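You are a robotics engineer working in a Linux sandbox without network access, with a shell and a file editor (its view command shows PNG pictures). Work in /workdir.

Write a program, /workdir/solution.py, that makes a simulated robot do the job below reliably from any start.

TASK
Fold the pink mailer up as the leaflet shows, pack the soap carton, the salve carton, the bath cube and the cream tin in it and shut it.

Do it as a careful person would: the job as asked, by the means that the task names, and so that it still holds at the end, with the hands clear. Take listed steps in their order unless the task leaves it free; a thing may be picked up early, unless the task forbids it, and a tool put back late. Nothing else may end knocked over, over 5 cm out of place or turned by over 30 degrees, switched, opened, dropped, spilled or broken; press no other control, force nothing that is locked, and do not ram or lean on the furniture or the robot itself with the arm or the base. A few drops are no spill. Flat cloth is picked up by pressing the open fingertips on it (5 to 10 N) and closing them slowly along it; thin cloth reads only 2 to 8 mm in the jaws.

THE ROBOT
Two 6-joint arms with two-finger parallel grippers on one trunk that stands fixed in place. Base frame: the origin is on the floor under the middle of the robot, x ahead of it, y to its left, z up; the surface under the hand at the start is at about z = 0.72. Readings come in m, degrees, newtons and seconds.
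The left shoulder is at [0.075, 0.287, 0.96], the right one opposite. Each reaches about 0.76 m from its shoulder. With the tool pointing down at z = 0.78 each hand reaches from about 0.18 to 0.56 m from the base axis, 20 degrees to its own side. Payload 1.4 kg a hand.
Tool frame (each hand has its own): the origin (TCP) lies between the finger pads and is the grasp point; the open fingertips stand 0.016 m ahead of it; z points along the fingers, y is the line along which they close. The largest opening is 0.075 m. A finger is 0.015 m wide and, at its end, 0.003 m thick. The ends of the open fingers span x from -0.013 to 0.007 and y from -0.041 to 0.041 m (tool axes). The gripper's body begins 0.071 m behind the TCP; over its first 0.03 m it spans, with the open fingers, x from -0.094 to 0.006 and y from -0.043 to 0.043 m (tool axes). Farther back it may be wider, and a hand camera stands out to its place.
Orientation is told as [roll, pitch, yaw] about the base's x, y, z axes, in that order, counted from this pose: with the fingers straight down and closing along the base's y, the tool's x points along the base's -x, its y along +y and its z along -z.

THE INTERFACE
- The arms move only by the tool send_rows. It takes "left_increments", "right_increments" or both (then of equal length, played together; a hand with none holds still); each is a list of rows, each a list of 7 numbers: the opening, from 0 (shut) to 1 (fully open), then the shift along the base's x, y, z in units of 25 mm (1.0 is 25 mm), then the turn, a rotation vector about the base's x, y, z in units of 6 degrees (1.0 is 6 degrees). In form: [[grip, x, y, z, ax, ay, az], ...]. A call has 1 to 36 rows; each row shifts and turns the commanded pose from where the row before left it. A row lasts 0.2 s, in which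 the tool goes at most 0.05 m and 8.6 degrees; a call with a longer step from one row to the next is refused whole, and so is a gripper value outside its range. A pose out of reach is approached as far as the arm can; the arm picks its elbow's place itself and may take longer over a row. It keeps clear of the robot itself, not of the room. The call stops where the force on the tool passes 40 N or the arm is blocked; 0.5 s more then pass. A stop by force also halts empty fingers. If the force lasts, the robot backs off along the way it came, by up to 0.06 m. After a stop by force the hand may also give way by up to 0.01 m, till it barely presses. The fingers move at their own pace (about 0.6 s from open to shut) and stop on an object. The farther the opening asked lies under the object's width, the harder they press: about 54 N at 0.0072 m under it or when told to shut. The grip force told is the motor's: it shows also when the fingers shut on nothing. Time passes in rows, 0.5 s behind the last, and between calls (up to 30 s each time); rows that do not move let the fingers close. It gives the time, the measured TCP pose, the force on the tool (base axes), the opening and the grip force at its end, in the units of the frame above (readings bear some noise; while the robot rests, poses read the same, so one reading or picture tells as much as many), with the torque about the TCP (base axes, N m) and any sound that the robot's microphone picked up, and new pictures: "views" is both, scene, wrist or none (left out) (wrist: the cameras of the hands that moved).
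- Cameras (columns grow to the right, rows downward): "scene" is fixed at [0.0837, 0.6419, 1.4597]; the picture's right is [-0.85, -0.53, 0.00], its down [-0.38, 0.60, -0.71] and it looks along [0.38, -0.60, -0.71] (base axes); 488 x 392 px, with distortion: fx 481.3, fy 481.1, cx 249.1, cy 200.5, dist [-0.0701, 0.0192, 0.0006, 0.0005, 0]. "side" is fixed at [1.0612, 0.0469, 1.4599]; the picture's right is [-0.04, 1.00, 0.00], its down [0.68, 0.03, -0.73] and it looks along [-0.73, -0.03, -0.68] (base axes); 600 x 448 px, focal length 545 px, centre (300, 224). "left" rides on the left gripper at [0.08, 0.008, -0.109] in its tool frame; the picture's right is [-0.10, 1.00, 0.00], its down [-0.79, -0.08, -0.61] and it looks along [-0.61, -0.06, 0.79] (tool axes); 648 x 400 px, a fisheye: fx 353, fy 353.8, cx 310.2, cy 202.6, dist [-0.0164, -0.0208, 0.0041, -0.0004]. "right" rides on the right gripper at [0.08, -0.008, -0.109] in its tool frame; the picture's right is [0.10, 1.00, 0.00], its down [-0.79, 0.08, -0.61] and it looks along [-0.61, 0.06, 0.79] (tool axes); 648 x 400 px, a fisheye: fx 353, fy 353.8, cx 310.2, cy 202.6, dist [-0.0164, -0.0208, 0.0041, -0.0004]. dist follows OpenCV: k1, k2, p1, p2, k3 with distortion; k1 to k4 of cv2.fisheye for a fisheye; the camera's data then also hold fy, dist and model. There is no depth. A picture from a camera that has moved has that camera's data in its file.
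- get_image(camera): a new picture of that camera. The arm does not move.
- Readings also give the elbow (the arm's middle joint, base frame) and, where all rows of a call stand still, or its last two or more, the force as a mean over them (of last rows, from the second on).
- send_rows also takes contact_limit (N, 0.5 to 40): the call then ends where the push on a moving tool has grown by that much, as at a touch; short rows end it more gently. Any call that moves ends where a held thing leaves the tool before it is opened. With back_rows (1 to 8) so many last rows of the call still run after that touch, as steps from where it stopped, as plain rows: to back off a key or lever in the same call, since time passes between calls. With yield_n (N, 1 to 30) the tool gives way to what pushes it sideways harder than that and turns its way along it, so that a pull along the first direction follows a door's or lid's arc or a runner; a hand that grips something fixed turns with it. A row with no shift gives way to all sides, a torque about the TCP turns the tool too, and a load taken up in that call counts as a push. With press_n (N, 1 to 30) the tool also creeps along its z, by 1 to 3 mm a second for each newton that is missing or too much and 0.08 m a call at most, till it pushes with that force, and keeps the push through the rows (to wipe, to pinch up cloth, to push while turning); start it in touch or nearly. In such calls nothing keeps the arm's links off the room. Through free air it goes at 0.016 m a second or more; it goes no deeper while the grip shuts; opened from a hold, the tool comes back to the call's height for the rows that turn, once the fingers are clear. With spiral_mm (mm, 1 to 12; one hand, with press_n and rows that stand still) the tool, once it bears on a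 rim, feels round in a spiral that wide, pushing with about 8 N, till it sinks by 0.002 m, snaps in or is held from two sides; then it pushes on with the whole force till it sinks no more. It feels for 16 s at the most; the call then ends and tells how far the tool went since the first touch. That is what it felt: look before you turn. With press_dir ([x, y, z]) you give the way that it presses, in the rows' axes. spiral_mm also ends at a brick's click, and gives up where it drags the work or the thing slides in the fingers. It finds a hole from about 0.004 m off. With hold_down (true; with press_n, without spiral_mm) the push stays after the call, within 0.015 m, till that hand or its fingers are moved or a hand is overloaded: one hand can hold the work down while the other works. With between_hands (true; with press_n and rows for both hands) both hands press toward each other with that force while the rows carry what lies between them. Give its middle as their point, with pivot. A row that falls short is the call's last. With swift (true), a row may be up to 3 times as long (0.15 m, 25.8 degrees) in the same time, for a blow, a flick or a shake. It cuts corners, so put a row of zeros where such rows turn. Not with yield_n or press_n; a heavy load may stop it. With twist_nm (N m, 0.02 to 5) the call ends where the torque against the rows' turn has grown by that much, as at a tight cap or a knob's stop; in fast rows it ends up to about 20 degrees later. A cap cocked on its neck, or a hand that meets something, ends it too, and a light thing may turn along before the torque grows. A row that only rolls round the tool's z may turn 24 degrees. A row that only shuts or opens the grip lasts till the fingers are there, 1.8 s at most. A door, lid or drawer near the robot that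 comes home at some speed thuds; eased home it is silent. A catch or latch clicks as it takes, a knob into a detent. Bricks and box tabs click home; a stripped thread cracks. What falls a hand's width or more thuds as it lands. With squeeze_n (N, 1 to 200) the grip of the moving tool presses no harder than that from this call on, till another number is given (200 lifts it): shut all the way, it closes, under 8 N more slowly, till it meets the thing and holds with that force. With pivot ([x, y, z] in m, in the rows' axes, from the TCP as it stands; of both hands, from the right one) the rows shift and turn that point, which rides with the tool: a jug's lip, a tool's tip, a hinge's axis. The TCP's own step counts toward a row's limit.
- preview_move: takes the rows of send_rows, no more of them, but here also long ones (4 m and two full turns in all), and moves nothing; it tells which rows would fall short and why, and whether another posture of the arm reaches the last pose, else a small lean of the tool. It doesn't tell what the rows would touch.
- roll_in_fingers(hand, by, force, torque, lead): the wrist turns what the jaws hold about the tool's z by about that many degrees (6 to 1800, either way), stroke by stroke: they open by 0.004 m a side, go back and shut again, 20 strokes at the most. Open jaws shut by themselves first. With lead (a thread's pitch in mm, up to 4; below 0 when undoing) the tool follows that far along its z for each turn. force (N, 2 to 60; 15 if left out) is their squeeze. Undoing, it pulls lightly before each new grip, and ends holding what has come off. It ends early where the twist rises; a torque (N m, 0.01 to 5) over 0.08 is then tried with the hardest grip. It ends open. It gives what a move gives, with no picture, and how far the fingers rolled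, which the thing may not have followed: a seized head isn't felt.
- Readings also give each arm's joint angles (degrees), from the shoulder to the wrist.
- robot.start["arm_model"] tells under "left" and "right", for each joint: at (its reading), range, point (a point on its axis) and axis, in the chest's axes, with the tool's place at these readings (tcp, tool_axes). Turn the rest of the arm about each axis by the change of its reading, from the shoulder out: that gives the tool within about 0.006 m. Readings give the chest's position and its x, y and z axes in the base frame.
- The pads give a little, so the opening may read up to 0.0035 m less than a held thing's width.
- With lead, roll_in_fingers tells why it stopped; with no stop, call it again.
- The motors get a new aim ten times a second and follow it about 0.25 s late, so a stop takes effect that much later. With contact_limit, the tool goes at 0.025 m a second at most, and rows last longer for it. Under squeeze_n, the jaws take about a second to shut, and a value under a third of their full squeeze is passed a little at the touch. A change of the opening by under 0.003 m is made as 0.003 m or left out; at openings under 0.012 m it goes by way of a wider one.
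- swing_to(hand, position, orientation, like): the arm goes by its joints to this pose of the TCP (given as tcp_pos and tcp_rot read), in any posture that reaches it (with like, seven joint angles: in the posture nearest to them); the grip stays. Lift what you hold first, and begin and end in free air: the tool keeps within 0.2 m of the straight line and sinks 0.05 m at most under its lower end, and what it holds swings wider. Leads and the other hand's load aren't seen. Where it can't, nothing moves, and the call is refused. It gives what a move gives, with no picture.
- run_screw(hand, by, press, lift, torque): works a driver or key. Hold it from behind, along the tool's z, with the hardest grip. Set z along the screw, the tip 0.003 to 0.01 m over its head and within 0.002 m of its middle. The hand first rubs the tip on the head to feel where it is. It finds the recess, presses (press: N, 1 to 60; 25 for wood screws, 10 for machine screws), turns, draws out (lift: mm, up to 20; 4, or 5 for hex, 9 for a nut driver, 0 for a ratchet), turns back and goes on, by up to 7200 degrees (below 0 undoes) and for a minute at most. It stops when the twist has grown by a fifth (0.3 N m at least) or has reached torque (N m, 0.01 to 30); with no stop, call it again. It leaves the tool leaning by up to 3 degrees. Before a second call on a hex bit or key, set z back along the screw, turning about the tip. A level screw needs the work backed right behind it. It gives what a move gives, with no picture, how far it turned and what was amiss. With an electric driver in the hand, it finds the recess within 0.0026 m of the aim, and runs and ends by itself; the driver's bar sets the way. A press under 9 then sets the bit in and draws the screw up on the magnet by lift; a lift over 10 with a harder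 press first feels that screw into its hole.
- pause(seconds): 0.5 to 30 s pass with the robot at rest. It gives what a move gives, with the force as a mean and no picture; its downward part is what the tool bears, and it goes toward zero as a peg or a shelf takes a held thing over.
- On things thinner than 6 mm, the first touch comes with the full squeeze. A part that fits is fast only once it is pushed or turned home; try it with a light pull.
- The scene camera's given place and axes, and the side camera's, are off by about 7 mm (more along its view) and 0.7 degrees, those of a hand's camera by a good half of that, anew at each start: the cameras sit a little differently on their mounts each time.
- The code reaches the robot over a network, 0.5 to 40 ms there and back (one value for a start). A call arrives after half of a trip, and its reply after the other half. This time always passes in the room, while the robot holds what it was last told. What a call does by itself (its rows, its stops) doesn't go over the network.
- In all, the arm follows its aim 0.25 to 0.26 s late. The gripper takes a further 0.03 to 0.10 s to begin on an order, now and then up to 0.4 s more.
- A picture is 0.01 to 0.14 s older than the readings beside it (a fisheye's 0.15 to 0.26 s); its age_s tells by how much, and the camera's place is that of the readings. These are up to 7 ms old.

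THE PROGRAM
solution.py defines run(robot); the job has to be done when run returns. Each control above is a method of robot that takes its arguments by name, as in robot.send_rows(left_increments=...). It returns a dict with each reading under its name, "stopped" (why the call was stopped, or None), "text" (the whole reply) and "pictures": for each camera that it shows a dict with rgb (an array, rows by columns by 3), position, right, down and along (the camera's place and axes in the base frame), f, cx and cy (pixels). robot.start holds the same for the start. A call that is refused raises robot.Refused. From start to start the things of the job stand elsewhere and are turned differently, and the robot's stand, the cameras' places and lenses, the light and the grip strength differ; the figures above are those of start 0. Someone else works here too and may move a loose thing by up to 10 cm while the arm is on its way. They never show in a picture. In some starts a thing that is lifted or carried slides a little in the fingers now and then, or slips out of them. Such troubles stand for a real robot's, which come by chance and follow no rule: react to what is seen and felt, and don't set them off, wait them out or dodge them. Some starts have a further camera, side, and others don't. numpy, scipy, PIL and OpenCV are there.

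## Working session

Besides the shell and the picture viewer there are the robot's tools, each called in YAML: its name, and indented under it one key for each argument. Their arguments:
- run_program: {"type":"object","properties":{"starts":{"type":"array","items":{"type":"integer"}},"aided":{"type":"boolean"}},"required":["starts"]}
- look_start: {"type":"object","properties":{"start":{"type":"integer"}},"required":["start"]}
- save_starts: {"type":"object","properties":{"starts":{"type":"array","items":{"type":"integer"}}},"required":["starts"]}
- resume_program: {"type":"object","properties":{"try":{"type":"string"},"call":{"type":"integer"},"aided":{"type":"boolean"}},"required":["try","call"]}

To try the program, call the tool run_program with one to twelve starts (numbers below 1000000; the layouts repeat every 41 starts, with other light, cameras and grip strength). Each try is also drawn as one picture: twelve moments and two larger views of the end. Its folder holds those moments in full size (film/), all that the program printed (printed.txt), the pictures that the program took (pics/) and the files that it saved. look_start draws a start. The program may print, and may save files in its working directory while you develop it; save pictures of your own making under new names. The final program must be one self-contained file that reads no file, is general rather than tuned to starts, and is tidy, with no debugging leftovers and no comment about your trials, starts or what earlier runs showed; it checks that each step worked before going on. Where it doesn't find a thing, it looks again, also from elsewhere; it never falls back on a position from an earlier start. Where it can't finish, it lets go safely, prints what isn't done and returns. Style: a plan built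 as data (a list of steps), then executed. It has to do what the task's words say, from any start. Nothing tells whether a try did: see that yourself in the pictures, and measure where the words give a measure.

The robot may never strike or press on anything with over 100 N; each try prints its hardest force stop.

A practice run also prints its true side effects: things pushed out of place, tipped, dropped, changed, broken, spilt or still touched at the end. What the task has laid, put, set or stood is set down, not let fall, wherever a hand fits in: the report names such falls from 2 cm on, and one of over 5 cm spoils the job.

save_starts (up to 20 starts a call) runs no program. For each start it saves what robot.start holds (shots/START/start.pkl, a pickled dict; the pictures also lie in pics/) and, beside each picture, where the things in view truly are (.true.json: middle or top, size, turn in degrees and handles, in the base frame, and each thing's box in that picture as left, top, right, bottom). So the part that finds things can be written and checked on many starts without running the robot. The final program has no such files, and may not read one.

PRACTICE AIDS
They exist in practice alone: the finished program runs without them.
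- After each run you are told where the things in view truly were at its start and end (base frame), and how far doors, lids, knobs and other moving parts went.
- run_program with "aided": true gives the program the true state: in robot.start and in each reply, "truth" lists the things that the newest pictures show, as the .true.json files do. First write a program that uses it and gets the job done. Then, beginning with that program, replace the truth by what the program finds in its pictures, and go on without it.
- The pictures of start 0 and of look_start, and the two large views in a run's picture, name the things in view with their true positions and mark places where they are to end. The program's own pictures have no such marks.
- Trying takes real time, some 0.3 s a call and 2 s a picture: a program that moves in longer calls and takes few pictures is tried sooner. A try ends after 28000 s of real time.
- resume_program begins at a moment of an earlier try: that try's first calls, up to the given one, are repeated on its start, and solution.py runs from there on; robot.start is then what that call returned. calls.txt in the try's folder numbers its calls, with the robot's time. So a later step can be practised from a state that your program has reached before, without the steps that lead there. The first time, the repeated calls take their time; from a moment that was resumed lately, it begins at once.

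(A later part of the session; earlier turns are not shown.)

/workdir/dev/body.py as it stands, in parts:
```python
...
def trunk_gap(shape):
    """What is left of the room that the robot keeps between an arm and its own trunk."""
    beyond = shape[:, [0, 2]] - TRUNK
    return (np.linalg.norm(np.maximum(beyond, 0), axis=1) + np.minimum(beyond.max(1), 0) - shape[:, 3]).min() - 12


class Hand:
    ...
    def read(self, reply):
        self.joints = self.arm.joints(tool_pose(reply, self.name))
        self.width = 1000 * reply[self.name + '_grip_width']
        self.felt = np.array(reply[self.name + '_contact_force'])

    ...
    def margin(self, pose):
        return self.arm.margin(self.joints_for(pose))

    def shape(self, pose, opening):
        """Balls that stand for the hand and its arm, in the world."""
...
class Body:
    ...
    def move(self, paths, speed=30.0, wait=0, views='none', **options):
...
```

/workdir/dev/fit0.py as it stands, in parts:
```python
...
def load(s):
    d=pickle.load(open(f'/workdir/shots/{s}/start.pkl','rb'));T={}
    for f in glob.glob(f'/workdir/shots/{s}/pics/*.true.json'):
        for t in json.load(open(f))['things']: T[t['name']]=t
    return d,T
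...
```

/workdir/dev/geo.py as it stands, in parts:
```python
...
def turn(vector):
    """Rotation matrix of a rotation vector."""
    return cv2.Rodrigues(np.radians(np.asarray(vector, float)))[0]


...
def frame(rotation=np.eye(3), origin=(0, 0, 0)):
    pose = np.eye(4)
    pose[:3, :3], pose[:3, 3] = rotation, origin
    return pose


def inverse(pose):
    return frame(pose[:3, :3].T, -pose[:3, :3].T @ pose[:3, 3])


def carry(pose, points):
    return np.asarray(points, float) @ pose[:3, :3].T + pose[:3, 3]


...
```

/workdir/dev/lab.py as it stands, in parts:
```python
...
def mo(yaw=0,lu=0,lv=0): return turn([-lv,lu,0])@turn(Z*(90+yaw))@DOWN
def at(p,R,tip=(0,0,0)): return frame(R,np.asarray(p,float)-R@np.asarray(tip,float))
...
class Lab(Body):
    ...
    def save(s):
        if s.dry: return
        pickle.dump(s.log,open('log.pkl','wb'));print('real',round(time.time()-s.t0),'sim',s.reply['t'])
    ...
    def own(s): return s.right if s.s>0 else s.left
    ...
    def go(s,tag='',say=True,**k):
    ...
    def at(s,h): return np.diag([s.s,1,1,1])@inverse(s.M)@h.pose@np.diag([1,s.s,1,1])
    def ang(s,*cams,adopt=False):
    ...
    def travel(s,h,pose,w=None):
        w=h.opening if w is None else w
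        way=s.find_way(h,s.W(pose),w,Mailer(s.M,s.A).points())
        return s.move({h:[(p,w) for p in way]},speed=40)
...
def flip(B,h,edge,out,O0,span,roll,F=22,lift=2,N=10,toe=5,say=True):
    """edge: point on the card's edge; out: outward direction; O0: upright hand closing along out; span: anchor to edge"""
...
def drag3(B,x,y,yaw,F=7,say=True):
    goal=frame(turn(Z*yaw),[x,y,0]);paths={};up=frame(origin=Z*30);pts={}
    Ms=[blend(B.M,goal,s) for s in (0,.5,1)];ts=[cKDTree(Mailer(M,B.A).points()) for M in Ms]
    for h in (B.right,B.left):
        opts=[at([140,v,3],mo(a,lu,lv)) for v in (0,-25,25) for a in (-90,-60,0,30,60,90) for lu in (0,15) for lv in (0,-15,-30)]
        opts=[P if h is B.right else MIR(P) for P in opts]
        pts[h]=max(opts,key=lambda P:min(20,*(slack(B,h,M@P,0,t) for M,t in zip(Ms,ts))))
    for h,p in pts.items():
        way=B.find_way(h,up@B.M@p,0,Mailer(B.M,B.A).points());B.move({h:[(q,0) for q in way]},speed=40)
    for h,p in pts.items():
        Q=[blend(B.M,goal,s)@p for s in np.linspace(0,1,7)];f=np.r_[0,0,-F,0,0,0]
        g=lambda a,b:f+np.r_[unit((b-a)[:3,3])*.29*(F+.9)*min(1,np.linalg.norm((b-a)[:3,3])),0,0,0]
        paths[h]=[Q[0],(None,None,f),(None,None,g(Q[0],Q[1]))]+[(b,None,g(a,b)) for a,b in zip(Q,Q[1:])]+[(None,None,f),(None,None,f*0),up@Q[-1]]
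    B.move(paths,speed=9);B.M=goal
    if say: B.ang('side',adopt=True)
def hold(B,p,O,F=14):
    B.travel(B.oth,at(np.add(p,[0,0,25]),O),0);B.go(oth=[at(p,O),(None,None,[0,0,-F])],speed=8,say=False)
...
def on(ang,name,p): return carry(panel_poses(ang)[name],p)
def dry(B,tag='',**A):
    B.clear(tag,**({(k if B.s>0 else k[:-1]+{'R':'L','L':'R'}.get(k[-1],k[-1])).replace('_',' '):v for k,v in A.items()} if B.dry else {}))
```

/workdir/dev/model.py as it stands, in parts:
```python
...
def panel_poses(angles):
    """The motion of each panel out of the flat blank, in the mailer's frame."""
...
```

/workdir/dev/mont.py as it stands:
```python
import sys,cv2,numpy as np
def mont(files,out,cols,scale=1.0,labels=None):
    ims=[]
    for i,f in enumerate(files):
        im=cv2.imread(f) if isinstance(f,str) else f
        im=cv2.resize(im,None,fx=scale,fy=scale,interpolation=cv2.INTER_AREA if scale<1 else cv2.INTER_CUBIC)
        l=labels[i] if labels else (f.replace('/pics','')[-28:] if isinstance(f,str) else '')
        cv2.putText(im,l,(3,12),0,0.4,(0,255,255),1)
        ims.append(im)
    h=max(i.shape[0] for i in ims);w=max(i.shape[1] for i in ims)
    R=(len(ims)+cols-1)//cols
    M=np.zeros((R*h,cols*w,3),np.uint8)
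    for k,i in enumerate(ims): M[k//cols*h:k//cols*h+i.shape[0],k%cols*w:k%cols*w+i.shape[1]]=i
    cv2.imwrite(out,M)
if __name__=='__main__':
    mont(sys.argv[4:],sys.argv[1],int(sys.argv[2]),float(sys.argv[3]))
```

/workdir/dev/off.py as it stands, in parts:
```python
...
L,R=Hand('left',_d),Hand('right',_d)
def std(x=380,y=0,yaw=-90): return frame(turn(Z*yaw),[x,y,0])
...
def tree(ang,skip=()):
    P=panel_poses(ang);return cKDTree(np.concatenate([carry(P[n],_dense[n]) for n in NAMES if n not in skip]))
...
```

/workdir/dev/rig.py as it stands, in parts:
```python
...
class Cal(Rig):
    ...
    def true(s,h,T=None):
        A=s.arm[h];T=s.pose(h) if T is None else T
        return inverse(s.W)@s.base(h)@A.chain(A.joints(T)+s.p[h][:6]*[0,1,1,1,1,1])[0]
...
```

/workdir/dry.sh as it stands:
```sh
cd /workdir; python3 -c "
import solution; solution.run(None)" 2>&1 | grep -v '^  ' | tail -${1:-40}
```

```bash
cd /workdir; python3 dev/mont.py /tmp/a.png 2 1 runs/053_start37/pics/101_right.png runs/053_start37/pics/108_side.png runs/053_start37/film/08_155s.png runs/053_start37/film/10_163s.png; python3 - <<'E'
import json,glob
o=[]
for s in range(40):
    for t in json.load(open(f'/workdir/shots/{s}/pics/000_side.true.json'))['things']:
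        if t['name']=='pink mailer': o.append((round(t['centre'][0]*1000),round(t['centre'][1]*1000),round(t['yaw']),s))
print(sorted(o))
E
```

```text
[(267, 30, -66, 24), (309, 187, -117, 14), (324, 22, -75, 31), (328, -77, -56, 30), (345, 96, -128, 26), (348, 4, -143, 28), (348, 119, -103, 32), (349, -56, -68, 29), (351, -20, -103, 2), (352, 14, -128, 0), (355, 126, -77, 21), (364, 185, -116, 35), (365, 1, -103, 6), (366, -18, -85, 37), (369, 64, -101, 33), (375, 2, -124, 20), (376, 42, -102, 10), (382, -51, -71, 11), (392, -62, -83, 25), (393, -2, -104, 36), (397, 50, -119, 18), (399, -24, -79, 16), (404, -17, -58, 8), (411, 108, -66, 1), (418, 115, -122, 23), (420, 94, -100, 19), (421, -86, -63, 38), (421, 138, -89, 22), (444, 26, -50, 39), (445, 12, -55, 5), (446, 93, -76, 27), (447, 29, -117, 34), (448, -36, -86, 17), (449, 122, -95, 3), (450, 28, -94, 4), (452, -45, -134, 12), (461, -124, -56, 15), (468, 18, -120, 13), (474, 115, -64, 7), (476, 50, -71, 9)]
```

View /tmp/a.png

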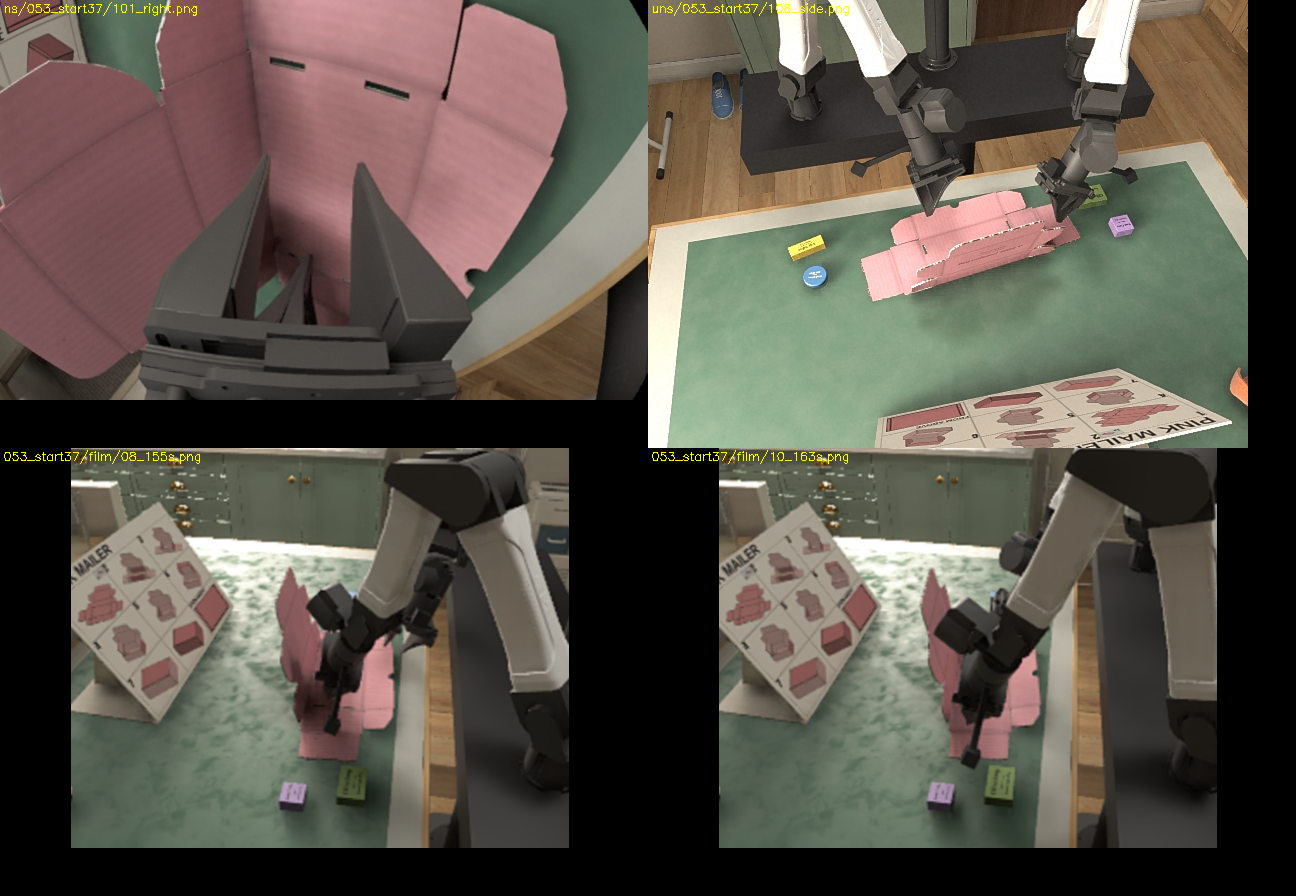

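```bash
cd /workdir/dev; cat > /tmp/t.py <<'E'
from off import *
def E(phi,om,sg,cam,l=24,r=42): return panel_poses({'front':phi,'front earR':om})['front earR']@at([95+l,-54-r,1.35],turn(-Z*sg)@mo(cam,90,0))
def q(M,phi,om,sg,cam):
    T=M@E(phi,om,sg,cam);m=R.margin(T)
    if m<0: return m
    s=R.shape(T,2);return min(m,(s[:,2]-s[:,3])[40:].min(),trunk_gap(s))
for cam in (0,180):
  res=[]
  for x in (360,400):
   for y in (-60,0,60):
    for yaw in (-130,-110,-90,-70,-50):
     for sg in (-10,10,25,40,55):
      M=std(x,y,yaw);o=[];worst=[]
      for phi,oms in ((0,range(35,100,10)),(30,range(10,100,10)),(60,range(0,100,10)),(90,range(-30,100,10)),(115,range(-50,1,10)),(140,range(-50,1,10))):
        v=[q(M,phi,om,sg,cam) for om in oms];i=int(np.argmax(v));o.append(f'{phi}:{oms[i]}({v[i]:.0f})');worst.append(v[i])
        if v[i]<3: break
      res.append((len(worst)+min(worst[-1],min(worst))/100+(worst[-1]>=3),f'cam{cam} {x} {y} {yaw} sg{sg} '+' '.join(o)))
  for r in sorted(res,reverse=True)[:8]: print(r[1])
E
python3 - < /tmp/t.py
```

```text
cam0 360 -60 -50 sg40 0:65(32) 30:80(58) 60:90(17) 90:-30(15) 115:-40(28) 140:-40(11)
cam0 400 -60 -70 sg40 0:55(21) 30:90(55) 60:40(29) 90:-30(15) 115:-30(19) 140:-30(10)
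cam0 360 0 -50 sg40 0:65(32) 30:90(61) 60:30(17) 90:-30(15) 115:-30(19) 140:-40(6)
cam0 400 -60 -50 sg40 0:75(36) 30:90(60) 60:90(8) 90:-30(15) 115:-40(28) 140:-50(3)
cam0 400 -60 -70 sg55 0:75(6) 30:90(37) 60:40(51) 90:-10(45) 115:-20(27) 140:-30(2)
cam0 400 0 -70 sg40 0:55(21) 30:90(61) 60:40(32) 90:-20(15) 115:-20(8) 140:-30(2)
cam0 400 0 -70 sg55 0:75(9) 30:90(44) 60:40(56) 90:0(45) 115:-10(21) 140:-30(2)
cam0 400 0 -50 sg40 0:75(36) 30:90(57) 60:20(6) 90:-30(15) 115:-30(19) 140:-40(1)
cam180 400 60 -110 sg-10 0:95(15) 30:40(16) 60:50(-24)
cam180 400 0 -110 sg-10 0:95(9) 30:30(1)
cam180 400 -60 -110 sg-10 0:95(2)
cam180 400 60 -130 sg-10 0:95(1)
cam180 400 0 -130 sg-10 0:95(1)
cam180 400 -60 -130 sg-10 0:95(1)
cam180 400 60 -90 sg25 0:45(-0)
cam180 360 -60 -50 sg10 0:35(-0)
```

```bash
cd /workdir/dev; cat >> off.py <<'E'
def crank_pose(wall,phi,om,sg,l=24,r=42):
    s=1 if wall=='back' else -1;n=wall+' earR'
    return panel_poses({wall:phi,n:om})[n]@at([95+l,s*(54+r),1.35],turn(Z*s*sg)@mo(0,90,0))
def crank_plan(M,wall,sg,t=None,l=24,r=42):
    phis=(0,15,30,45,60,75,90,105,120,140);oms=np.arange(-40,81,10);V=np.full((len(phis),len(oms)),-50.)
    for i,phi in enumerate(phis):
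        for j,om in enumerate(oms):
            if phi>95 and om>0 or phi==0 and om<50: continue
            T=M@crank_pose(wall,phi,om,sg,l,r);m=R.margin(T)
            if m>0:
                s=R.shape(T,2);m=min(m,(s[:,2]-s[:,3])[40:].min(),trunk_gap(s))
                if t is not None: m=min(m,(t.query(carry(inverse(M),s[:,:3]))[0]-s[:,3]).min())
            V[i,j]=m
    S=np.minimum(V,30);best=[(S[0,j],S[0,j],[j]) for j in range(len(oms))]
    for i in range(1,len(phis)):
        best=[max(((min(b[0],S[i,j]),b[1]+S[i,j]-(j-k)**2,b[2]+[j]) for k,b in enumerate(best) if abs(j-k)<=3),key=lambda z:z[:2]) for j in range(len(oms))]
    b=max(best,key=lambda z:z[:2]);return b[0],' '.join(f'{p}:{oms[j]}({V[i,j]:.0f})' for i,(p,j) in enumerate(zip(phis,b[2])))
E
cat > /tmp/t.py <<'E'
from off import *
t=tree({'back':78},[n for n in NAMES if n not in('lid','tuck','wingR','wingL','back','back earR')])
res=[]
for x in (340,370,400):
  for y in (-90,-50,-10):
    for yaw in (-70,-60,-50):
      for sg in (36,43,50):
        v,s=crank_plan(std(x,y,yaw),'front',sg,t);res.append((v,f'{x} {y} {yaw} sg{sg} {s}'))
for r in sorted(res,reverse=True)[:12]: print(r[1])
E
time python3 - < /tmp/t.py
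```

```text
340 -50 -50 sg43 0:60(27) 15:50(35) 30:40(43) 45:40(39) 60:30(24) 75:20(12) 90:-10(21) 105:-40(30) 120:-40(22) 140:-40(11)
340 -90 -50 sg43 0:60(27) 15:50(35) 30:40(43) 45:40(35) 60:30(20) 75:10(10) 90:-20(21) 105:-40(30) 120:-40(29) 140:-40(13)
400 -90 -70 sg43 0:60(19) 15:50(35) 30:40(43) 45:40(43) 60:40(31) 75:20(17) 90:-10(21) 105:-30(24) 120:-30(22) 140:-30(10)
370 -90 -60 sg43 0:60(26) 15:50(35) 30:40(43) 45:40(42) 60:30(25) 75:20(15) 90:-10(21) 105:-30(24) 120:-30(25) 140:-40(10)
400 -90 -60 sg43 0:60(27) 15:50(35) 30:40(43) 45:40(37) 60:30(21) 75:10(10) 90:-10(21) 105:-30(24) 120:-30(21) 140:-40(10)
400 -50 -70 sg43 0:60(18) 15:50(33) 30:40(43) 45:40(43) 60:40(34) 75:30(20) 90:0(21) 105:-20(17) 120:-30(15) 140:-30(9)
370 -10 -60 sg43 0:60(22) 15:50(35) 30:40(43) 45:40(43) 60:40(30) 75:20(17) 90:-10(21) 105:-30(24) 120:-30(18) 140:-30(8)
400 -50 -70 sg36 0:60(24) 15:50(38) 30:40(36) 45:40(31) 60:40(23) 75:30(9) 90:0(7) 105:-30(10) 120:-30(12) 140:-30(9)
340 -50 -60 sg36 0:50(16) 15:50(37) 30:40(36) 45:40(31) 60:40(23) 75:30(9) 90:0(7) 105:-30(10) 120:-40(15) 140:-30(13)
340 -10 -60 sg36 0:50(16) 15:50(37) 30:40(36) 45:40(31) 60:40(25) 75:30(10) 90:0(7) 105:-30(10) 120:-30(12) 140:-30(11)
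370 -10 -50 sg43 0:70(29) 15:60(45) 30:50(54) 45:40(36) 60:30(19) 75:10(10) 90:-10(21) 105:-30(24) 120:-30(20) 140:-40(7)
340 -90 -60 sg43 0:50(7) 15:50(23) 30:40(43) 45:40(43) 60:40(30) 75:20(17) 90:-10(21) 105:-40(30) 120:-30(25) 140:-30(10)
real	0m18.097s
user	0m18.131s
sys	0m0.063s
```

```bash
cd /workdir; python3 - <<'E'
s=open('dev/lab.py').read()
s=s.replace("""+[(None,None,f),(None,None,f*0),up@Q[-1]]
    B.move(paths,speed=9);B.M=goal
""","""+[(None,None,f)]
    B.move(paths,speed=9,wait=1);B.M=goal
    if not B.dry: print(B.n,'drag',*[f'{(h.pose-h.goal)[:3,3]} {h.felt}' for h in paths])
    B.move({h:[(None,None,f*0),up@h.goal] for h in paths},speed=15)
""")
s+='''
def E(wall,phi,om,sg,l=24,r=42,w=0,rel=0):
    s=1 if wall=='back' else -1;n=wall+' earR'
    return panel_poses({wall:phi,n:om})[n]@at([95+l,s*(54+r),0 if w else 1.35],turn(Y*-rel)@turn(Z*s*sg)@mo(0,90,0),(0,-w/2,0))
def pinch_ear(B,wall,sg,om,phi=0):
    s=1 if wall=='back' else -1;n=wall+'_earR';cam=B.own.name
    w=36;tip=(0,-w/2,0);O=turn(Z*s*10)@mo(0,52,0);P=panel_poses({wall:phi})[wall]
    B.travel(B.own,P@at([160,s*88,14],O,tip),w);dry(B)
    B.go('in',own=[P@at([150,s*87,5.5],O,tip),P@at([135,s*85,5.5],O,tip)],speed=6);dry(B)
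    B.go('up',own=[E(wall,phi,a,g,38,36,w,rel) for a,rel,g in ((30,15,sg*.45),(45,10,sg*.7),(om,4,sg))]+[E(wall,phi,om,sg,w=w)],speed=6);dry(B,**{n:om})
    B.go('shut',own=[(E(wall,phi,om,sg,w=w*k),w*k) for k in (.75,.5,.25,0)],wait=3);B.ang(cam)
'''
open('dev/lab.py','w').write(s)
E
cat > solution.py <<'E'
import sys; sys.path.insert(0,'/workdir/dev')
from lab import *
def run(robot):
    B=Lab(robot,resume=('053_start37',80));B.s=1
    B.A['front']=11.5
    drag3(B,372,-55,-60,F=9);dry(B)
    B.go('flat',own=[at([60,-100,40],mo(30,0,0)),at([60,-100,3],mo(30,0,0)),(None,None,[0,0,-3]),(at([60,-100,30],mo(30,0,0)),None,[0,0,0])],speed=15);B.ang('right');dry(B,front=8)
    B.travel(B.own,at([120,-76,40],mo(0)),75)
    hold(B,[-55,-15,3],mo(-90,-25,-10),8);dry(B)
    ph=B.A['front'];P=panel_poses({'front':ph})['front']
    B.save()
    flip(B,B.own,[145,-76,0],X,mo(0),64,29);dry(B,front_earR=15)
    pinch_ear(B,'front',43,60,ph)
    B.go(oth=[(None,None,[0,0,0]),at([-70,-15,20],mo(-90,-25,-10)),at([-190,-15,50],mo(-90,-25,-10))],say=False)
    for phi,om,F in ((30,42,0),(60,30,0),(75,15,0),(90,-8,-1),(105,-25,-3),(120,-30,-4),(142,-36,-5)):
        B.go(f'crank {phi}',own=[(E('front',phi,om,43),None,[0,0,F])],speed=6,say=phi in (30,90,142));dry(B,phi,front=phi,front_earR=om)
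    B.ang('right','side')
    B.go('back',own=[(E('front',120,-30,43),None,[0,0,-2]),E('front',105,-25,43),(E('front',90,-8,43),None,[0,0,0])],speed=8)
    B.go('let',own=[(None,24),(None,24),B.at(B.own)@frame(origin=-Z*50)],speed=10);B.ang('right','side',adopt=True)
    B.save()
E
./dry.sh
```

```text
Traceback (most recent call last):
body.Trouble: the arms would meet
 l m55 z55 bar55  | r m67 z54 bar61  | hands 69 lead [7, 7]
TROUBLE the arms would meet
```

```bash
cd /workdir; sed -i "s/('053_start37',80)/('052_start37',59)/; /B.A\['front'\]=11.5/d; /B.go('flat'/d" solution.py; sed -i "s/    B.travel(B.own,at(\[120,-76,40\],mo(0)),75)/    B.travel(B.oth,at([-190,-15,50],mo(-90,-25,-10)),0);B.travel(B.own,at([120,-76,40],mo(0)),75)/" solution.py; ./dry.sh
```

```text
Traceback (most recent call last):
body.Trouble: the arms would meet
 l m48 z52 bar36  | r m49 z50 bar61  | hands 120 lead [7, 7]
 l m58 z21 bar61 bottom:-1 | r m51 z65 bar61  | hands 51 lead [48, 6]
TROUBLE the arms would meet
```

```bash
cd /workdir; python3 - <<'E'
s=open('dev/lab.py').read()
s=s.replace("def pinch_ear(B,wall,sg,om,phi=0):","def pinch_ear(B,wall,sg,om,phi=0,holder=None):").replace("O,tip),w);dry(B)\n    B.go('in'","O,tip),w)\n    if holder: hold(B,*holder)\n    dry(B)\n    B.go('in'")
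open('dev/lab.py','w').write(s)
s=open('solution.py').read()
s=s.replace("    hold(B,[-55,-15,3],mo(-90,-25,-10),8);dry(B)\n","").replace("43,60,ph)","43,60,ph,([-55,-15,3],mo(-90,-25,-10),8))")
open('solution.py','w').write(s)
E
./dry.sh
```

```text
 l m48 z52 bar36  | r m49 z50 bar61  | hands 120 lead [7, 7]
 l m26 z68 bar0  | r m50 z73 bar61  | hands 180 lead [2, 6]
 l m58 z21 bar61 bottom:-1 | r m23 z23 bar61  | hands 140 lead [48, 3]
 l m58 z21 bar61 bottom:-1 | r m29 z15 bar61 front earR:1 | hands 121 lead [48, 5]
 l m58 z21 bar61 bottom:-1 | r m21 z29 bar27 front earR:-0 | hands 84 lead [48, 5]
30 l m26 z68 bar0  | r m48 z45 bar61 front earR:-1 | hands 232 lead [2, 4]
60 l m26 z68 bar0  | r m30 z24 bar61 front earR:-1 | hands 254 lead [2, 4]
75 l m26 z68 bar0  | r m22 z13 bar61 front earR:-1 | hands 263 lead [2, 3]
90 l m26 z68 bar0  | r m31 z21 bar61 front earR:-1 | hands 264 lead [2, 3]
105 l m26 z68 bar0  | r m39 z20 bar61 front earR:-1 | hands 260 lead [2, 9]
120 l m26 z68 bar0  | r m26 z24 bar61 front earR:-1 | hands 251 lead [2, 19]
142 l m26 z68 bar0  | r m9 z35 bar61 front earR:-1 wingR:3 | hands 244 lead [2, 24]
```

```bash
cd /workdir; sed -i "s/at(\[-190,-15,50\],mo(-90,-25,-10))/at([-200,10,100],mo(-75,-15,0))/g" solution.py; ./dry.sh | sed -n '2p;6p'
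```

```text
 l m45 z122 bar61  | r m50 z73 bar61  | hands 172 lead [5, 6]
30 l m45 z122 bar61  | r m48 z45 bar61 front earR:-1 | hands 231 lead [3, 4]
```

resume_program:
  try: "052_start37"
  call: 59
  aided: true

```text
start 37: the program ran to its end; ended at 205 s after 36 calls; force stops 0; side effects: none; picture: runs/054_start37/film.png
truly, at the start (base frame, m): pink mailer middle [0.366, -0.018, 0.721], turned -85.0 degrees; soap carton middle [0.311, 0.261, 0.73], turned -88.0 degrees; pink mailer inside top [0.37, -0.017, 0.723], turned -85.0 degrees; salve carton middle [0.319, -0.34, 0.73], turned -75.0 degrees; bath cube middle [0.396, 0.298, 0.731], turned -88.0 degrees; cream tin middle [0.391, -0.326, 0.729], turned -92.0 degrees; pink mailer left outer wall middle [0.354, 0.109, 0.721], turned to -0.0 degrees (shut 90.0, open 0.0); pink mailer left wall top middle [0.351, 0.141, 0.721], turned to 0.0 degrees (shut 90.0, open 0.0); pink mailer left front ear middle [0.274, 0.092, 0.721], turned to -0.0 degrees (shut 90.0, open 0.0); pink mailer right inner wall middle [0.384, -0.209, 0.721], turned to 0.0 degrees (shut 90.0, open 0.0); pink mailer right wall top middle [0.381, -0.177, 0.721], turned to 0.0 degrees (shut 90.0, open 0.0); pink mailer left inner wall middle [0.348, 0.173, 0.721], turned to 0.0 degrees (shut 90.0, open 0.0); pink mailer right front ear middle [0.296, -0.144, 0.721], turned to -0.0 degrees (shut 90.0, open 0.0); pink mailer right outer wall middle [0.378, -0.145, 0.721], turned to -0.0 degrees (shut 90.0, open 0.0); pink mailer left back ear middle [0.436, 0.108, 0.721], turned to 0.0 degrees (shut 90.0, open 0.0); pink mailer front wall middle [0.284, -0.026, 0.721], turned to 0.0 degrees (shut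 90.0, open 0.0)
truly, at the end (base frame, m): pink mailer middle [0.384, -0.039, 0.721], turned -64.0 degrees; soap carton middle [0.311, 0.261, 0.73], turned -88.0 degrees; pink mailer inside top [0.387, -0.037, 0.723], turned -64.0 degrees; salve carton middle [0.319, -0.34, 0.73], turned -75.0 degrees; bath cube middle [0.396, 0.298, 0.731], turned -88.0 degrees; cream tin middle [0.391, -0.326, 0.729], turned -92.0 degrees; pink mailer right front ear middle [0.377, -0.174, 0.747], turned to -3.1 degrees (shut 90.0, open 0.0); pink mailer right wall top middle [0.453, -0.183, 0.722], turned to 0.2 degrees (shut 90.0, open 0.0); pink mailer right inner wall middle [0.467, -0.212, 0.723], turned to 0.0 degrees (shut 90.0, open 0.0); pink mailer right outer wall middle [0.439, -0.154, 0.722], turned to 0.7 degrees (shut 90.0, open 0.0); pink mailer left inner wall middle [0.301, 0.134, 0.722], turned to 0.0 degrees (shut 90.0, open 0.0); pink mailer left wall top middle [0.315, 0.105, 0.722], turned to 0.2 degrees (shut 90.0, open 0.0); pink mailer left lid wing middle [0.41, 0.093, 0.829], turned to 0.0 degrees (shut 90.0, open 0.0); pink mailer left back ear middle [0.389, 0.095, 0.748], turned to -4.0 degrees (shut 90.0, open 0.0); pink mailer left outer wall middle [0.329, 0.076, 0.722], turned to 0.3 degrees (shut 90.0, open 0.0); pink mailer left front ear middle [0.275, 0.04, 0.747], turned to -1.2 degrees (shut 90.0, open 0.0)
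truly, parts that move: pink mailer left outer wall turns from 90 (shut) to 0 (open) degrees: -0 at the start, -0 to 0.3 on the way, 0.3 at the end; pink mailer left wall top turns from 90 (shut) to 0 (open) degrees: 0 at the start, 0 to 0.3 on the way, 0.2 at the end; pink mailer left front ear turns from 90 (shut) to 0 (open) degrees: -0 at the start, -1.2 to 0.6 on the way, -1.2 at the end; pink mailer right inner wall turns from 90 (shut) to 0 (open) degrees: 0 at the start, 0 to 0 on the way, 0 at the end; pink mailer right wall top turns from 90 (shut) to 0 (open) degrees: 0 at the start, 0 to 0.2 on the way, 0.2 at the end; pink mailer left inner wall turns from 90 (shut) to 0 (open) degrees: 0 at the start, 0 to 0 on the way, 0 at the end; pink mailer right front ear turns from 90 (shut) to 0 (open) degrees: -0 at the start, -35.6 to 59.8 on the way, -3.1 at the end; pink mailer right outer wall turns from 90 (shut) to 0 (open) degrees: -0 at the start, -0 to 1.2 on the way, 0.7 at the end
62 drag [-5.6  3.7  0.6] [-2.3  0.3 11.5] [ 5.3 14.1 -0.3] [2.3 2.8 9.5]
    64 at [-10.9  13.2] -4 z0.722 t0 {}
real 30 sim 145.6
68 set [ 76.5 -78.    3. ] [151.3 -77.9  -0.2] w 74.9 0.2 69 shut [ 81.5 -77.9   2.8] [146.5 -77.9  -0.1] w 65.1 5.9 70 load [ 82.7 -78.3   2.1] [147.8 -78.3  -0.5] w 65.1 6.0 71 grip [ 82.9 -78.3   2. ] [147.6 -78.4  -0.5] w 64.7 9.5 72 top [ 81.  -78.    3.2] [133.8 -78.   32. ] w 60.1 6.4     73 at [ 1.8 -0.9] 0 z0.722 t0 {'front earR': 41.6}
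78 in r [124.7 -85.6  18.9] off [ 0.6 -2.5 -0.8] w 36.0
79 up r [ 99.1 -94.5  30.2] off [ 6.5  1.5 -0.2] w 36.1
80 shut r [107.8 -95.2  23.6] off [0.8 0.8 1.5] w 2.1
    81 at [ 0.9 -0.4] 0 z0.721 t0 {'front earR': 59.6, 'back': 75.7}
83 crank 30 r [114.1 -74.1  43.4] off [1.3 8.3 7.2] w 2.2
86 crank 90 r [119.3 -52.6  47.4] off [0.6 4.7 4. ] w 2.2
89 crank 142 r [115.8 -27.7  36.9] off [ 1.4  1.9 -1.4] w 2.2
    91 at [2.1 9. ] 0 z0.722 t0 {'front earR': -35.6, 'front': 138.6}
92 back r [119.5 -58.2  42.3] off [ 0.7 -0.9 -1. ] w 2.1
93 let r [156.2 -64.3  75.7] off [ 0.7 -0.9 -0.9] w 24.1
    95 at [2.6 5.4] 0 z0.721 t0 {'front earR': -3.1, 'front earL': -1.2}
real 124 sim 204.6
```

```bash
cd /workdir; cat >> dev/lab.py <<'E'
def sweep(B,wall,keys,F=.8):
    s=1 if wall=='back' else -1;n=wall+' earR';phi=B.A[wall];path=[]
    for om,l,r,d,O in keys:
        P=panel_poses({wall:phi,n:om})[n];path.append((at(carry(P,[95+l,s*(54+r),-d]),O),0,P[:3,2]*F*(om>10)))
    B.travel(B.own,path[0][0],0);dry(B)
    if B.dry:
        for k,p in zip(keys[1:],path[1:]): B.go(own=[p]);dry(B,k[0],**{n.replace(' ','_'):k[0]})
    else: B.go('sweep',own=path[1:],speed=8,wait=1);B.ang(B.own.name)
    return path
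E
cat > solution.py <<'E'
import sys; sys.path.insert(0,'/workdir/dev')
from lab import *
def run(robot):
    B=Lab(robot,resume=('054_start37',95));B.s=1
    B.A['front']=72
    hold(B,[-135,0,3],mo(-60,-20,-10),16);dry(B)
    p=sweep(B,'front',[(0,44,22,16,mo(0,15,-25)),(0,42,18,8,mo(0,15,-25)),(45,42,16,6,mo(0,15,-22)),(90,42,16,4,mo(0,15,-15)),(125,42,16,6,mo(0,8,-10)),(160,42,16,7,mo(0,0,-8))])
    B.go(own=[(p[-2][0],None,[0,0,0]),p[-3][0],frame(origin=[25,0,0])@p[-3][0],frame(origin=[45,0,30])@p[-3][0]],say=False,speed=12);B.ang('right');dry(B,front_earR=88)
    O=mo(0,20,-50)
    p=sweep(B,'back',[(0,66,22,10,mo(0,35,-35)),(0,44,18,7,mo(0,35,-35)),(45,42,16,6,mo(0,30,-40)),(90,42,16,4,O),(125,42,16,5,O),(160,42,16,5,mo(0,10,-45))])
    B.go(own=[(p[-2][0],None,[0,0,0]),p[-3][0],frame(origin=[25,0,0])@p[-3][0],frame(origin=[55,-10,30])@p[-3][0]],say=False,speed=12);dry(B,back_earR=88);B.ang('right','side','left',adopt=True)
    B.save()
E
./dry.sh
```

```text
 l m43 z23 bar35 outerL:-1 topL:11 wingL:2 | r m28 z54 bar61  | hands 204 lead [68, 5]
 l m43 z23 bar35 outerL:-1 topL:11 wingL:2 | r m42 z34 bar61 front earR:0 | hands 149 lead [68, 7]
0 l m43 z23 bar35 outerL:-1 topL:11 wingL:2 | r m44 z32 bar61 front earR:-0 | hands 146 lead [68, 4]
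45 l m43 z23 bar35 outerL:-1 topL:11 wingL:2 | r m56 z42 bar61 front earR:-1 | hands 136 lead [68, 5]
90 l m43 z23 bar35 outerL:-1 topL:11 wingL:2 | r m66 z49 bar61 front earR:1 | hands 105 lead [68, 7]
125 l m43 z23 bar35 outerL:-1 topL:11 wingL:2 | r m61 z51 bar61 front earR:1 | hands 71 lead [68, 9]
160 l m43 z23 bar35 outerL:-1 topL:11 wingL:2 | r m60 z47 bar61 front earR:1 | hands 44 lead [68, 7]
 l m43 z23 bar35 outerL:-1 topL:11 wingL:2 | r m57 z79 bar61  | hands 155 lead [68, 7]
 l m43 z23 bar35 outerL:-1 topL:11 wingL:2 | r m43 z23 bar61  | hands 196 lead [68, 7]
0 l m43 z23 bar35 outerL:-1 topL:11 wingL:2 | r m44 z20 bar61 back earR:-1 outerR:11 wingR:4 | hands 174 lead [68, 5]
45 l m43 z23 bar35 outerL:-1 topL:11 wingL:2 | r m48 z30 bar61 back earR:-1 | hands 153 lead [68, 6]
90 l m43 z23 bar35 outerL:-1 topL:11 wingL:2 | r m39 z23 bar61 front earR:0 back earR:1 | hands 111 lead [68, 7]
125 l m43 z23 bar35 outerL:-1 topL:11 wingL:2 | r m38 z22 bar61 front earR:1 back earR:3 | hands 87 lead [68, 7]
160 l m43 z23 bar35 outerL:-1 topL:11 wingL:2 | r m45 z33 bar61 front earR:3 back earR:2 | hands 57 lead [68, 8]
 l m43 z23 bar35 outerL:-1 topL:11 wingL:2 | r m41 z53 bar61  | hands 166 lead [68, 8]
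```

```bash
cd /workdir; python3 - <<'E'
L=open('solution.py').read().split('\n')
L=L[:6]+L[8:11]+L[6:8]+L[11:]
s='\n'.join(L).replace("B.ang('right');dry(B,front_earR=88)","B.ang('right','side');dry(B,front_earR=88)").replace("B.ang('right','side','left',adopt=True)","B.ang('right',adopt=True)")
open('solution.py','w').write(s)
E
./dry.sh | sed 's/l m.*| r m/r m/'
```

```text
 r m28 z54 bar61  | hands 204 lead [68, 5]
 r m43 z23 bar61  | hands 196 lead [68, 8]
0 r m44 z20 bar61 back earR:-1 outerR:11 wingR:4 | hands 174 lead [68, 5]
45 r m48 z30 bar61 back earR:-1 | hands 153 lead [68, 6]
90 r m39 z23 bar61 back earR:1 | hands 111 lead [68, 7]
125 r m38 z22 bar61 back earR:3 | hands 87 lead [68, 7]
160 r m45 z33 bar61 back earR:2 | hands 57 lead [68, 8]
 r m41 z53 bar61  | hands 166 lead [68, 8]
 r m42 z34 bar61 front earR:0 | hands 149 lead [68, 7]
0 r m44 z32 bar61 front earR:-0 | hands 146 lead [68, 4]
45 r m56 z42 bar61 front earR:-1 | hands 136 lead [68, 5]
90 r m66 z49 bar61 front earR:1 | hands 105 lead [68, 7]
125 r m61 z51 bar61 front earR:1 | hands 71 lead [68, 9]
160 r m60 z47 bar61 front earR:1 | hands 44 lead [68, 7]
 r m57 z79 bar61  | hands 155 lead [68, 7]
```

resume_program:
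  try: "054_start37"
  call: 95
  aided: true

```text
start 37: the program ran to its end; ended at 240 s after 14 calls; force stops 0; side effects: parcel left side is still touched; picture: runs/055_start37/film.png
truly, at the start (base frame, m): pink mailer middle [0.366, -0.018, 0.721], turned -85.0 degrees; soap carton middle [0.311, 0.261, 0.73], turned -88.0 degrees; pink mailer inside top [0.37, -0.017, 0.723], turned -85.0 degrees; salve carton middle [0.319, -0.34, 0.73], turned -75.0 degrees; bath cube middle [0.396, 0.298, 0.731], turned -88.0 degrees; cream tin middle [0.391, -0.326, 0.729], turned -92.0 degrees; pink mailer left outer wall middle [0.354, 0.109, 0.721], turned to -0.0 degrees (shut 90.0, open 0.0); pink mailer left wall top middle [0.351, 0.141, 0.721], turned to 0.0 degrees (shut 90.0, open 0.0); pink mailer left front ear middle [0.274, 0.092, 0.721], turned to -0.0 degrees (shut 90.0, open 0.0); pink mailer right inner wall middle [0.384, -0.209, 0.721], turned to 0.0 degrees (shut 90.0, open 0.0); pink mailer right wall top middle [0.381, -0.177, 0.721], turned to 0.0 degrees (shut 90.0, open 0.0); pink mailer left inner wall middle [0.348, 0.173, 0.721], turned to 0.0 degrees (shut 90.0, open 0.0); pink mailer right front ear middle [0.296, -0.144, 0.721], turned to -0.0 degrees (shut 90.0, open 0.0); pink mailer right outer wall middle [0.378, -0.145, 0.721], turned to -0.0 degrees (shut 90.0, open 0.0); pink mailer left back ear middle [0.436, 0.108, 0.721], turned to 0.0 degrees (shut 90.0, open 0.0); pink mailer front wall middle [0.284, -0.026, 0.721], turned to 0.0 degrees (shut 90.0, open 0.0)
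truly, at the end (base frame, m): pink mailer middle [0.384, -0.039, 0.721], turned -64.0 degrees; soap carton middle [0.311, 0.261, 0.73], turned -88.0 degrees; pink mailer inside top [0.387, -0.037, 0.723], turned -64.0 degrees; salve carton middle [0.319, -0.34, 0.73], turned -75.0 degrees; bath cube middle [0.396, 0.298, 0.731], turned -88.0 degrees; cream tin middle [0.391, -0.326, 0.729], turned -92.0 degrees; pink mailer left outer wall middle [0.329, 0.076, 0.721], turned to -0.0 degrees (shut 90.0, open 0.0); pink mailer left wall top middle [0.315, 0.105, 0.721], turned to 0.3 degrees (shut 90.0, open 0.0); pink mailer left inner wall middle [0.301, 0.134, 0.722], turned to 0.0 degrees (shut 90.0, open 0.0); pink mailer left front ear middle [0.273, 0.039, 0.747], turned to -1.2 degrees (shut 90.0, open 0.0); pink mailer right front ear middle [0.387, -0.147, 0.756], turned to 80.1 degrees (shut 90.0, open 0.0); pink mailer left back ear middle [0.39, 0.096, 0.747], turned to -4.0 degrees (shut 90.0, open 0.0); pink mailer right wall top middle [0.453, -0.183, 0.722], turned to 0.2 degrees (shut 90.0, open 0.0); pink mailer right outer wall middle [0.439, -0.154, 0.722], turned to 0.7 degrees (shut 90.0, open 0.0); pink mailer right inner wall middle [0.467, -0.212, 0.723], turned to 0.0 degrees (shut 90.0, open 0.0); pink mailer right back ear middle [0.463, -0.111, 0.755], turned to 81.0 degrees (shut 90.0, open 0.0)
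truly, parts that move: pink mailer left outer wall turns from 90 (shut) to 0 (open) degrees: -0 at the start, -0 to 0.3 on the way, -0 at the end; pink mailer left wall top turns from 90 (shut) to 0 (open) degrees: 0 at the start, 0 to 0.3 on the way, 0.3 at the end; pink mailer left front ear turns from 90 (shut) to 0 (open) degrees: -0 at the start, -1.2 to 0.6 on the way, -1.2 at the end; pink mailer right inner wall turns from 90 (shut) to 0 (open) degrees: 0 at the start, 0 to 0 on the way, 0 at the end; pink mailer right wall top turns from 90 (shut) to 0 (open) degrees: 0 at the start, 0 to 0.2 on the way, 0.2 at the end; pink mailer left inner wall turns from 90 (shut) to 0 (open) degrees: 0 at the start, 0 to 0 on the way, 0 at the end; pink mailer right front ear turns from 90 (shut) to 0 (open) degrees: -0 at the start, -35.6 to 156.1 on the way, 80.1 at the end; pink mailer right outer wall turns from 90 (shut) to 0 (open) degrees: -0 at the start, -0 to 1.2 on the way, 0.7 at the end
100 sweep r [58.6 37.9 22.7] off [ 0.9 -0.3  0.9] w 0.0
    101 at [0. 0.] 0 z0.721 t0 {'back earR': 157.2, 'back': 71.8}
    103 at [0. 0.] 0 z0.721 t0 {'back earR': 81.0}
105 sweep r [ 61.8 -40.7  23.1] off [ 3.4 -2.9 -0.3] w 0.0
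    106 at [0. 0.] 0 z0.721 t0 {'front earR': 156.1, 'front': 65.9}
    109 at [0. 0.] 0 z0.721 t0 {'front earR': 80.1}
real 60 sim 240.1
```

```bash
cd /workdir; cat >> dev/lab.py <<'E'
def chain(o,t,i,s=45,v=0,d=0): return on({'outerR':o,'topR':t,'innerR':i},'innerR',[163+s,v,-d])
E
cat > solution.py <<'E'
import sys; sys.path.insert(0,'/workdir/dev')
from lab import *
def run(robot):
    B=Lab(robot,resume=('055_start37',109));B.s=1
    B.A.update(front=68,back=73)
    B.go(oth=[(None,None,[0,0,-9])],say=False)
    flip(B,B.own,[219.7,0,0],X,mo(0),67,28);dry(B,topR=9,innerR=9)
    w=36;tip=(0,-w/2,0);O=mo(0,50,-8);v=-10
    B.travel(B.own,at([235,v,14],O,tip),w);B.ang('right');dry(B)
    B.go('in',own=[at([225,v,6],O,tip),at([208,v,6],O,tip)],speed=6);dry(B)
    for o,t,O in ((3,12,mo(0,50,-8)),(25,11,mo(0,50,-10)),(50,10,mo(0,45,-15)),(75,10,mo(0,40,-20)),(90,14,mo(0,35,-25))):
        B.go(f'o{o}',own=[at(chain(o,t,t,44,v),O,tip)],speed=8,say=o>20);dry(B,o,outerR=o,topR=t,innerR=t)
        if o>20: B.ang('right')
    B.go('off',own=[at(chain(70,10,10,44,v),O,tip),at(chain(40,9,9,44,v),mo(0,45,-15),tip),at(chain(40,9,9,75,v,10),mo(0,45,-15),tip)],speed=10);B.ang('right','side',adopt=True);dry(B,outerR=48)
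    B.save()
E
./dry.sh | sed 's/l m.*| r m/r m/'
```

```text
Traceback (most recent call last):
body.Trouble: the right hand cannot reach [ 472. -245.   28.]
 r m35 z73 bar61 wingR:-1 | hands 174 lead [41, 5]
```

```bash
cd /workdir; sed -i 's/    B.go(oth=\[(None,None,\[0,0,-9\])\],say=False)/    unhold(B);drag3(B,378,10,-92,F=9);dry(B);B.travel(B.oth,at([-140,-10,40],mo(-60,-20,-10)),0)/; s/flip(B,B.own,\[219.7,0,0\],X,mo(0),67,28)/flip(B,B.own,[219.7,-8,0],X,mo(0),67,28)/; s/    B.go(.in./    hold(B,[-140,-10,3],mo(-60,-20,-10),10)\n&/' solution.py; ./dry.sh | sed 's/l m.*| r m/r m/'
```

```text
 r m32 z54 bar61  | hands 121 lead [7, 7]
 r m50 z73 bar61 wingR:0 | hands 178 lead [4, 4]
 r m37 z23 bar61  | hands 283 lead [4, 2]
 r m38 z15 bar61 innerR:4 | hands 248 lead [42, 3]
3 r m38 z34 bar61 innerR:-1 | hands 239 lead [42, 3]
25 r m39 z70 bar61 innerR:-0 | hands 218 lead [42, 3]
50 r m40 z102 bar61 innerR:-0 | hands 184 lead [42, 3]
75 r m39 z119 bar61 innerR:-1 | hands 140 lead [42, 4]
90 r m39 z116 bar57 innerR:-1 | hands 103 lead [42, 3]
 r m42 z111 bar61  | hands 226 lead [42, 6]
```

```bash
cd /workdir; sed -i 's/flip(B,B.own,\[219.7,-8,0\],X,mo(0),67,28)/flip(B,B.own,[222.3,-28,0],X,mo(0),67,28)/; s/v=-10$/v=0/' solution.py; ./dry.sh | sed 's/l m.*| r m/r m/' | sed -n '2p;9p'
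```

```text
 r m52 z73 bar61  | hands 180 lead [4, 3]
90 r m41 z116 bar61 innerR:-1 | hands 105 lead [42, 4]
```

resume_program:
  try: "055_start37"
  call: 109
  aided: true

```text
start 37: the program ran to its end; ended at 301 s after 32 calls; force stops 0; side effects: parcel left side is still touched; picture: runs/056_start37/film.png
truly, at the start (base frame, m): pink mailer middle [0.366, -0.018, 0.721], turned -85.0 degrees; soap carton middle [0.311, 0.261, 0.73], turned -88.0 degrees; pink mailer inside top [0.37, -0.017, 0.723], turned -85.0 degrees; salve carton middle [0.319, -0.34, 0.73], turned -75.0 degrees; bath cube middle [0.396, 0.298, 0.731], turned -88.0 degrees; cream tin middle [0.391, -0.326, 0.729], turned -92.0 degrees; pink mailer left outer wall middle [0.354, 0.109, 0.721], turned to -0.0 degrees (shut 90.0, open 0.0); pink mailer left wall top middle [0.351, 0.141, 0.721], turned to 0.0 degrees (shut 90.0, open 0.0); pink mailer left front ear middle [0.274, 0.092, 0.721], turned to -0.0 degrees (shut 90.0, open 0.0); pink mailer right inner wall middle [0.384, -0.209, 0.721], turned to 0.0 degrees (shut 90.0, open 0.0); pink mailer right wall top middle [0.381, -0.177, 0.721], turned to 0.0 degrees (shut 90.0, open 0.0); pink mailer left inner wall middle [0.348, 0.173, 0.721], turned to 0.0 degrees (shut 90.0, open 0.0); pink mailer right front ear middle [0.296, -0.144, 0.721], turned to -0.0 degrees (shut 90.0, open 0.0); pink mailer right outer wall middle [0.378, -0.145, 0.721], turned to -0.0 degrees (shut 90.0, open 0.0); pink mailer left back ear middle [0.436, 0.108, 0.721], turned to 0.0 degrees (shut 90.0, open 0.0); pink mailer front wall middle [0.284, -0.026, 0.721], turned to 0.0 degrees (shut 90.0, open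 0.0)
truly, at the end (base frame, m): pink mailer middle [0.379, 0.001, 0.722], turned -86.0 degrees; soap carton middle [0.311, 0.261, 0.73], turned -88.0 degrees; pink mailer inside top [0.383, 0.001, 0.723], turned -86.0 degrees; salve carton middle [0.319, -0.34, 0.73], turned -75.0 degrees; bath cube middle [0.396, 0.298, 0.731], turned -88.0 degrees; cream tin middle [0.391, -0.326, 0.729], turned -92.0 degrees; pink mailer left wall top middle [0.367, 0.16, 0.721], turned to 0.3 degrees (shut 90.0, open 0.0); pink mailer left outer wall middle [0.37, 0.128, 0.721], turned to -0.0 degrees (shut 90.0, open 0.0); pink mailer left inner wall middle [0.365, 0.192, 0.722], turned to 0.0 degrees (shut 90.0, open 0.0); pink mailer left front ear middle [0.305, 0.114, 0.747], turned to -1.2 degrees (shut 90.0, open 0.0); pink mailer left back ear middle [0.435, 0.124, 0.747], turned to -3.9 degrees (shut 90.0, open 0.0); pink mailer right inner wall middle [0.394, -0.19, 0.725], turned to 5.5 degrees (shut 90.0, open 0.0); pink mailer right wall top middle [0.391, -0.159, 0.722], turned to 1.1 degrees (shut 90.0, open 0.0); pink mailer right lid wing middle [0.479, -0.101, 0.826], turned to 0.0 degrees (shut 90.0, open 0.0); pink mailer right front ear middle [0.343, -0.101, 0.756], turned to 80.1 degrees (shut 90.0, open 0.0); pink mailer right back ear middle [0.428, -0.095, 0.755], turned to 81.0 degrees (shut 90.0, open 0.0)
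truly, parts that move: pink mailer left outer wall turns from 90 (shut) to 0 (open) degrees: -0 at the start, -0 to 0.3 on the way, -0 at the end; pink mailer left wall top turns from 90 (shut) to 0 (open) degrees: 0 at the start, 0 to 0.3 on the way, 0.3 at the end; pink mailer left front ear turns from 90 (shut) to 0 (open) degrees: -0 at the start, -1.2 to -0 on the way, -1.2 at the end; pink mailer right inner wall turns from 90 (shut) to 0 (open) degrees: 0 at the start, -0.4 to 18.6 on the way, 5.5 at the end; pink mailer right wall top turns from 90 (shut) to 0 (open) degrees: 0 at the start, -0.9 to 14 on the way, 1.1 at the end; pink mailer left inner wall turns from 90 (shut) to 0 (open) degrees: 0 at the start, 0 to 0 on the way, 0 at the end; pink mailer right front ear turns from 90 (shut) to 0 (open) degrees: -0 at the start, -3.1 to 156.1 on the way, 80.1 at the end; pink mailer right outer wall turns from 90 (shut) to 0 (open) degrees: -0 at the start, -0.1 to 0.7 on the way, -0 at the end
113 drag [ 7.5 -8.4  0.5] [ 0.3 -1.4  4.9] [-10.2  -5.2  -0.4] [-1.7 -1.4 10.5]
    115 at [8.  1.3] 6 z0.721 t0 {}
118 set [153.4 -29.2   2.8] [227.9 -29.2  -0.1] w 74.6 0.2 119 shut [156.8 -29.1   2.6] [224.8 -29.2  -0. ] w 68.0 6.9 120 load [158.5 -29.5   1.9] [225.8 -29.6  -0.3] w 67.3 3.7 121 grip [158.8 -29.5   1.9] [225.5 -29.6  -0.3] w 66.8 10.0 122 top [158.3 -29.6   3.2] [213.3 -29.4  32.7] w 62.4 6.6     123 at [ 2.  -0.1] 0 z0.722 t0 {'innerR': 18.6, 'topR': 14.0, 'front earR': 86.2, 'back earR': 85.8}
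    126 at [ 2.  -0.1] 0 z0.722 t0 {'innerR': 2.9, 'topR': 0.5, 'front earR': 80.2}
129 in r [206.8   1.4  18.2] off [10.3  2.5 -1.6] w 36.1
131 o25 r [177.8  -0.9  74.5] off [ 2.1  0.3 -0.3] w 36.0
    132 at [ 1.  -0.1] 0 z0.722 t0 {'innerR': 5.5, 'back earR': 81.0}
133 o50 r [144.   -2.4 107.2] off [ 1.5 -0.7  2.2] w 36.0
    134 at [ 1.  -0.1] 0 z0.722 t0 {}
135 o75 r [ 98.8  -2.7 121. ] off [ 1.2 -0.6  1.6] w 36.0
    136 at [ 1.  -0.1] 0 z0.722 t0 {}
137 o90 r [ 63.8  -1.6 117.7] off [1.3 0.7 2.4] w 36.0
    138 at [ 1.  -0.1] 0 z0.722 t0 {'front': 66.3}
139 off r [184.6  -2.6 114.3] off [ 0.9 -0.8  0.5] w 36.0
    141 at [ 1.  -0.1] 0 z0.722 t0 {}
real 80 sim 300.4
```

```bash
cd /workdir; python3 - <<'E'
s=open('solution.py').read()
s=s.replace("('055_start37',109)","('056_start37',116)")
L=[l for l in s.split('\n') if 'drag3' not in l]
s='\n'.join(L).replace("mo(0),67,28)","mo(0),58.5,35)").replace("[222.3,-28,0]","[222.3,-26,0]").replace("at([225,v,6],O,tip),at([208,v,6],O,tip)","at([225,v,5],O,tip),at([212,v,5],O,tip)").replace("((3,12,mo(0,50,-8))","((6,10,mo(0,50,-8))")
open('solution.py','w').write(s)
E
./dry.sh 1
```

```text
 l m45 z23 bar61 outerL:-1 topL:7 wingL:2 | r m42 z111 bar61  | hands 227 lead [42, 6]
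```

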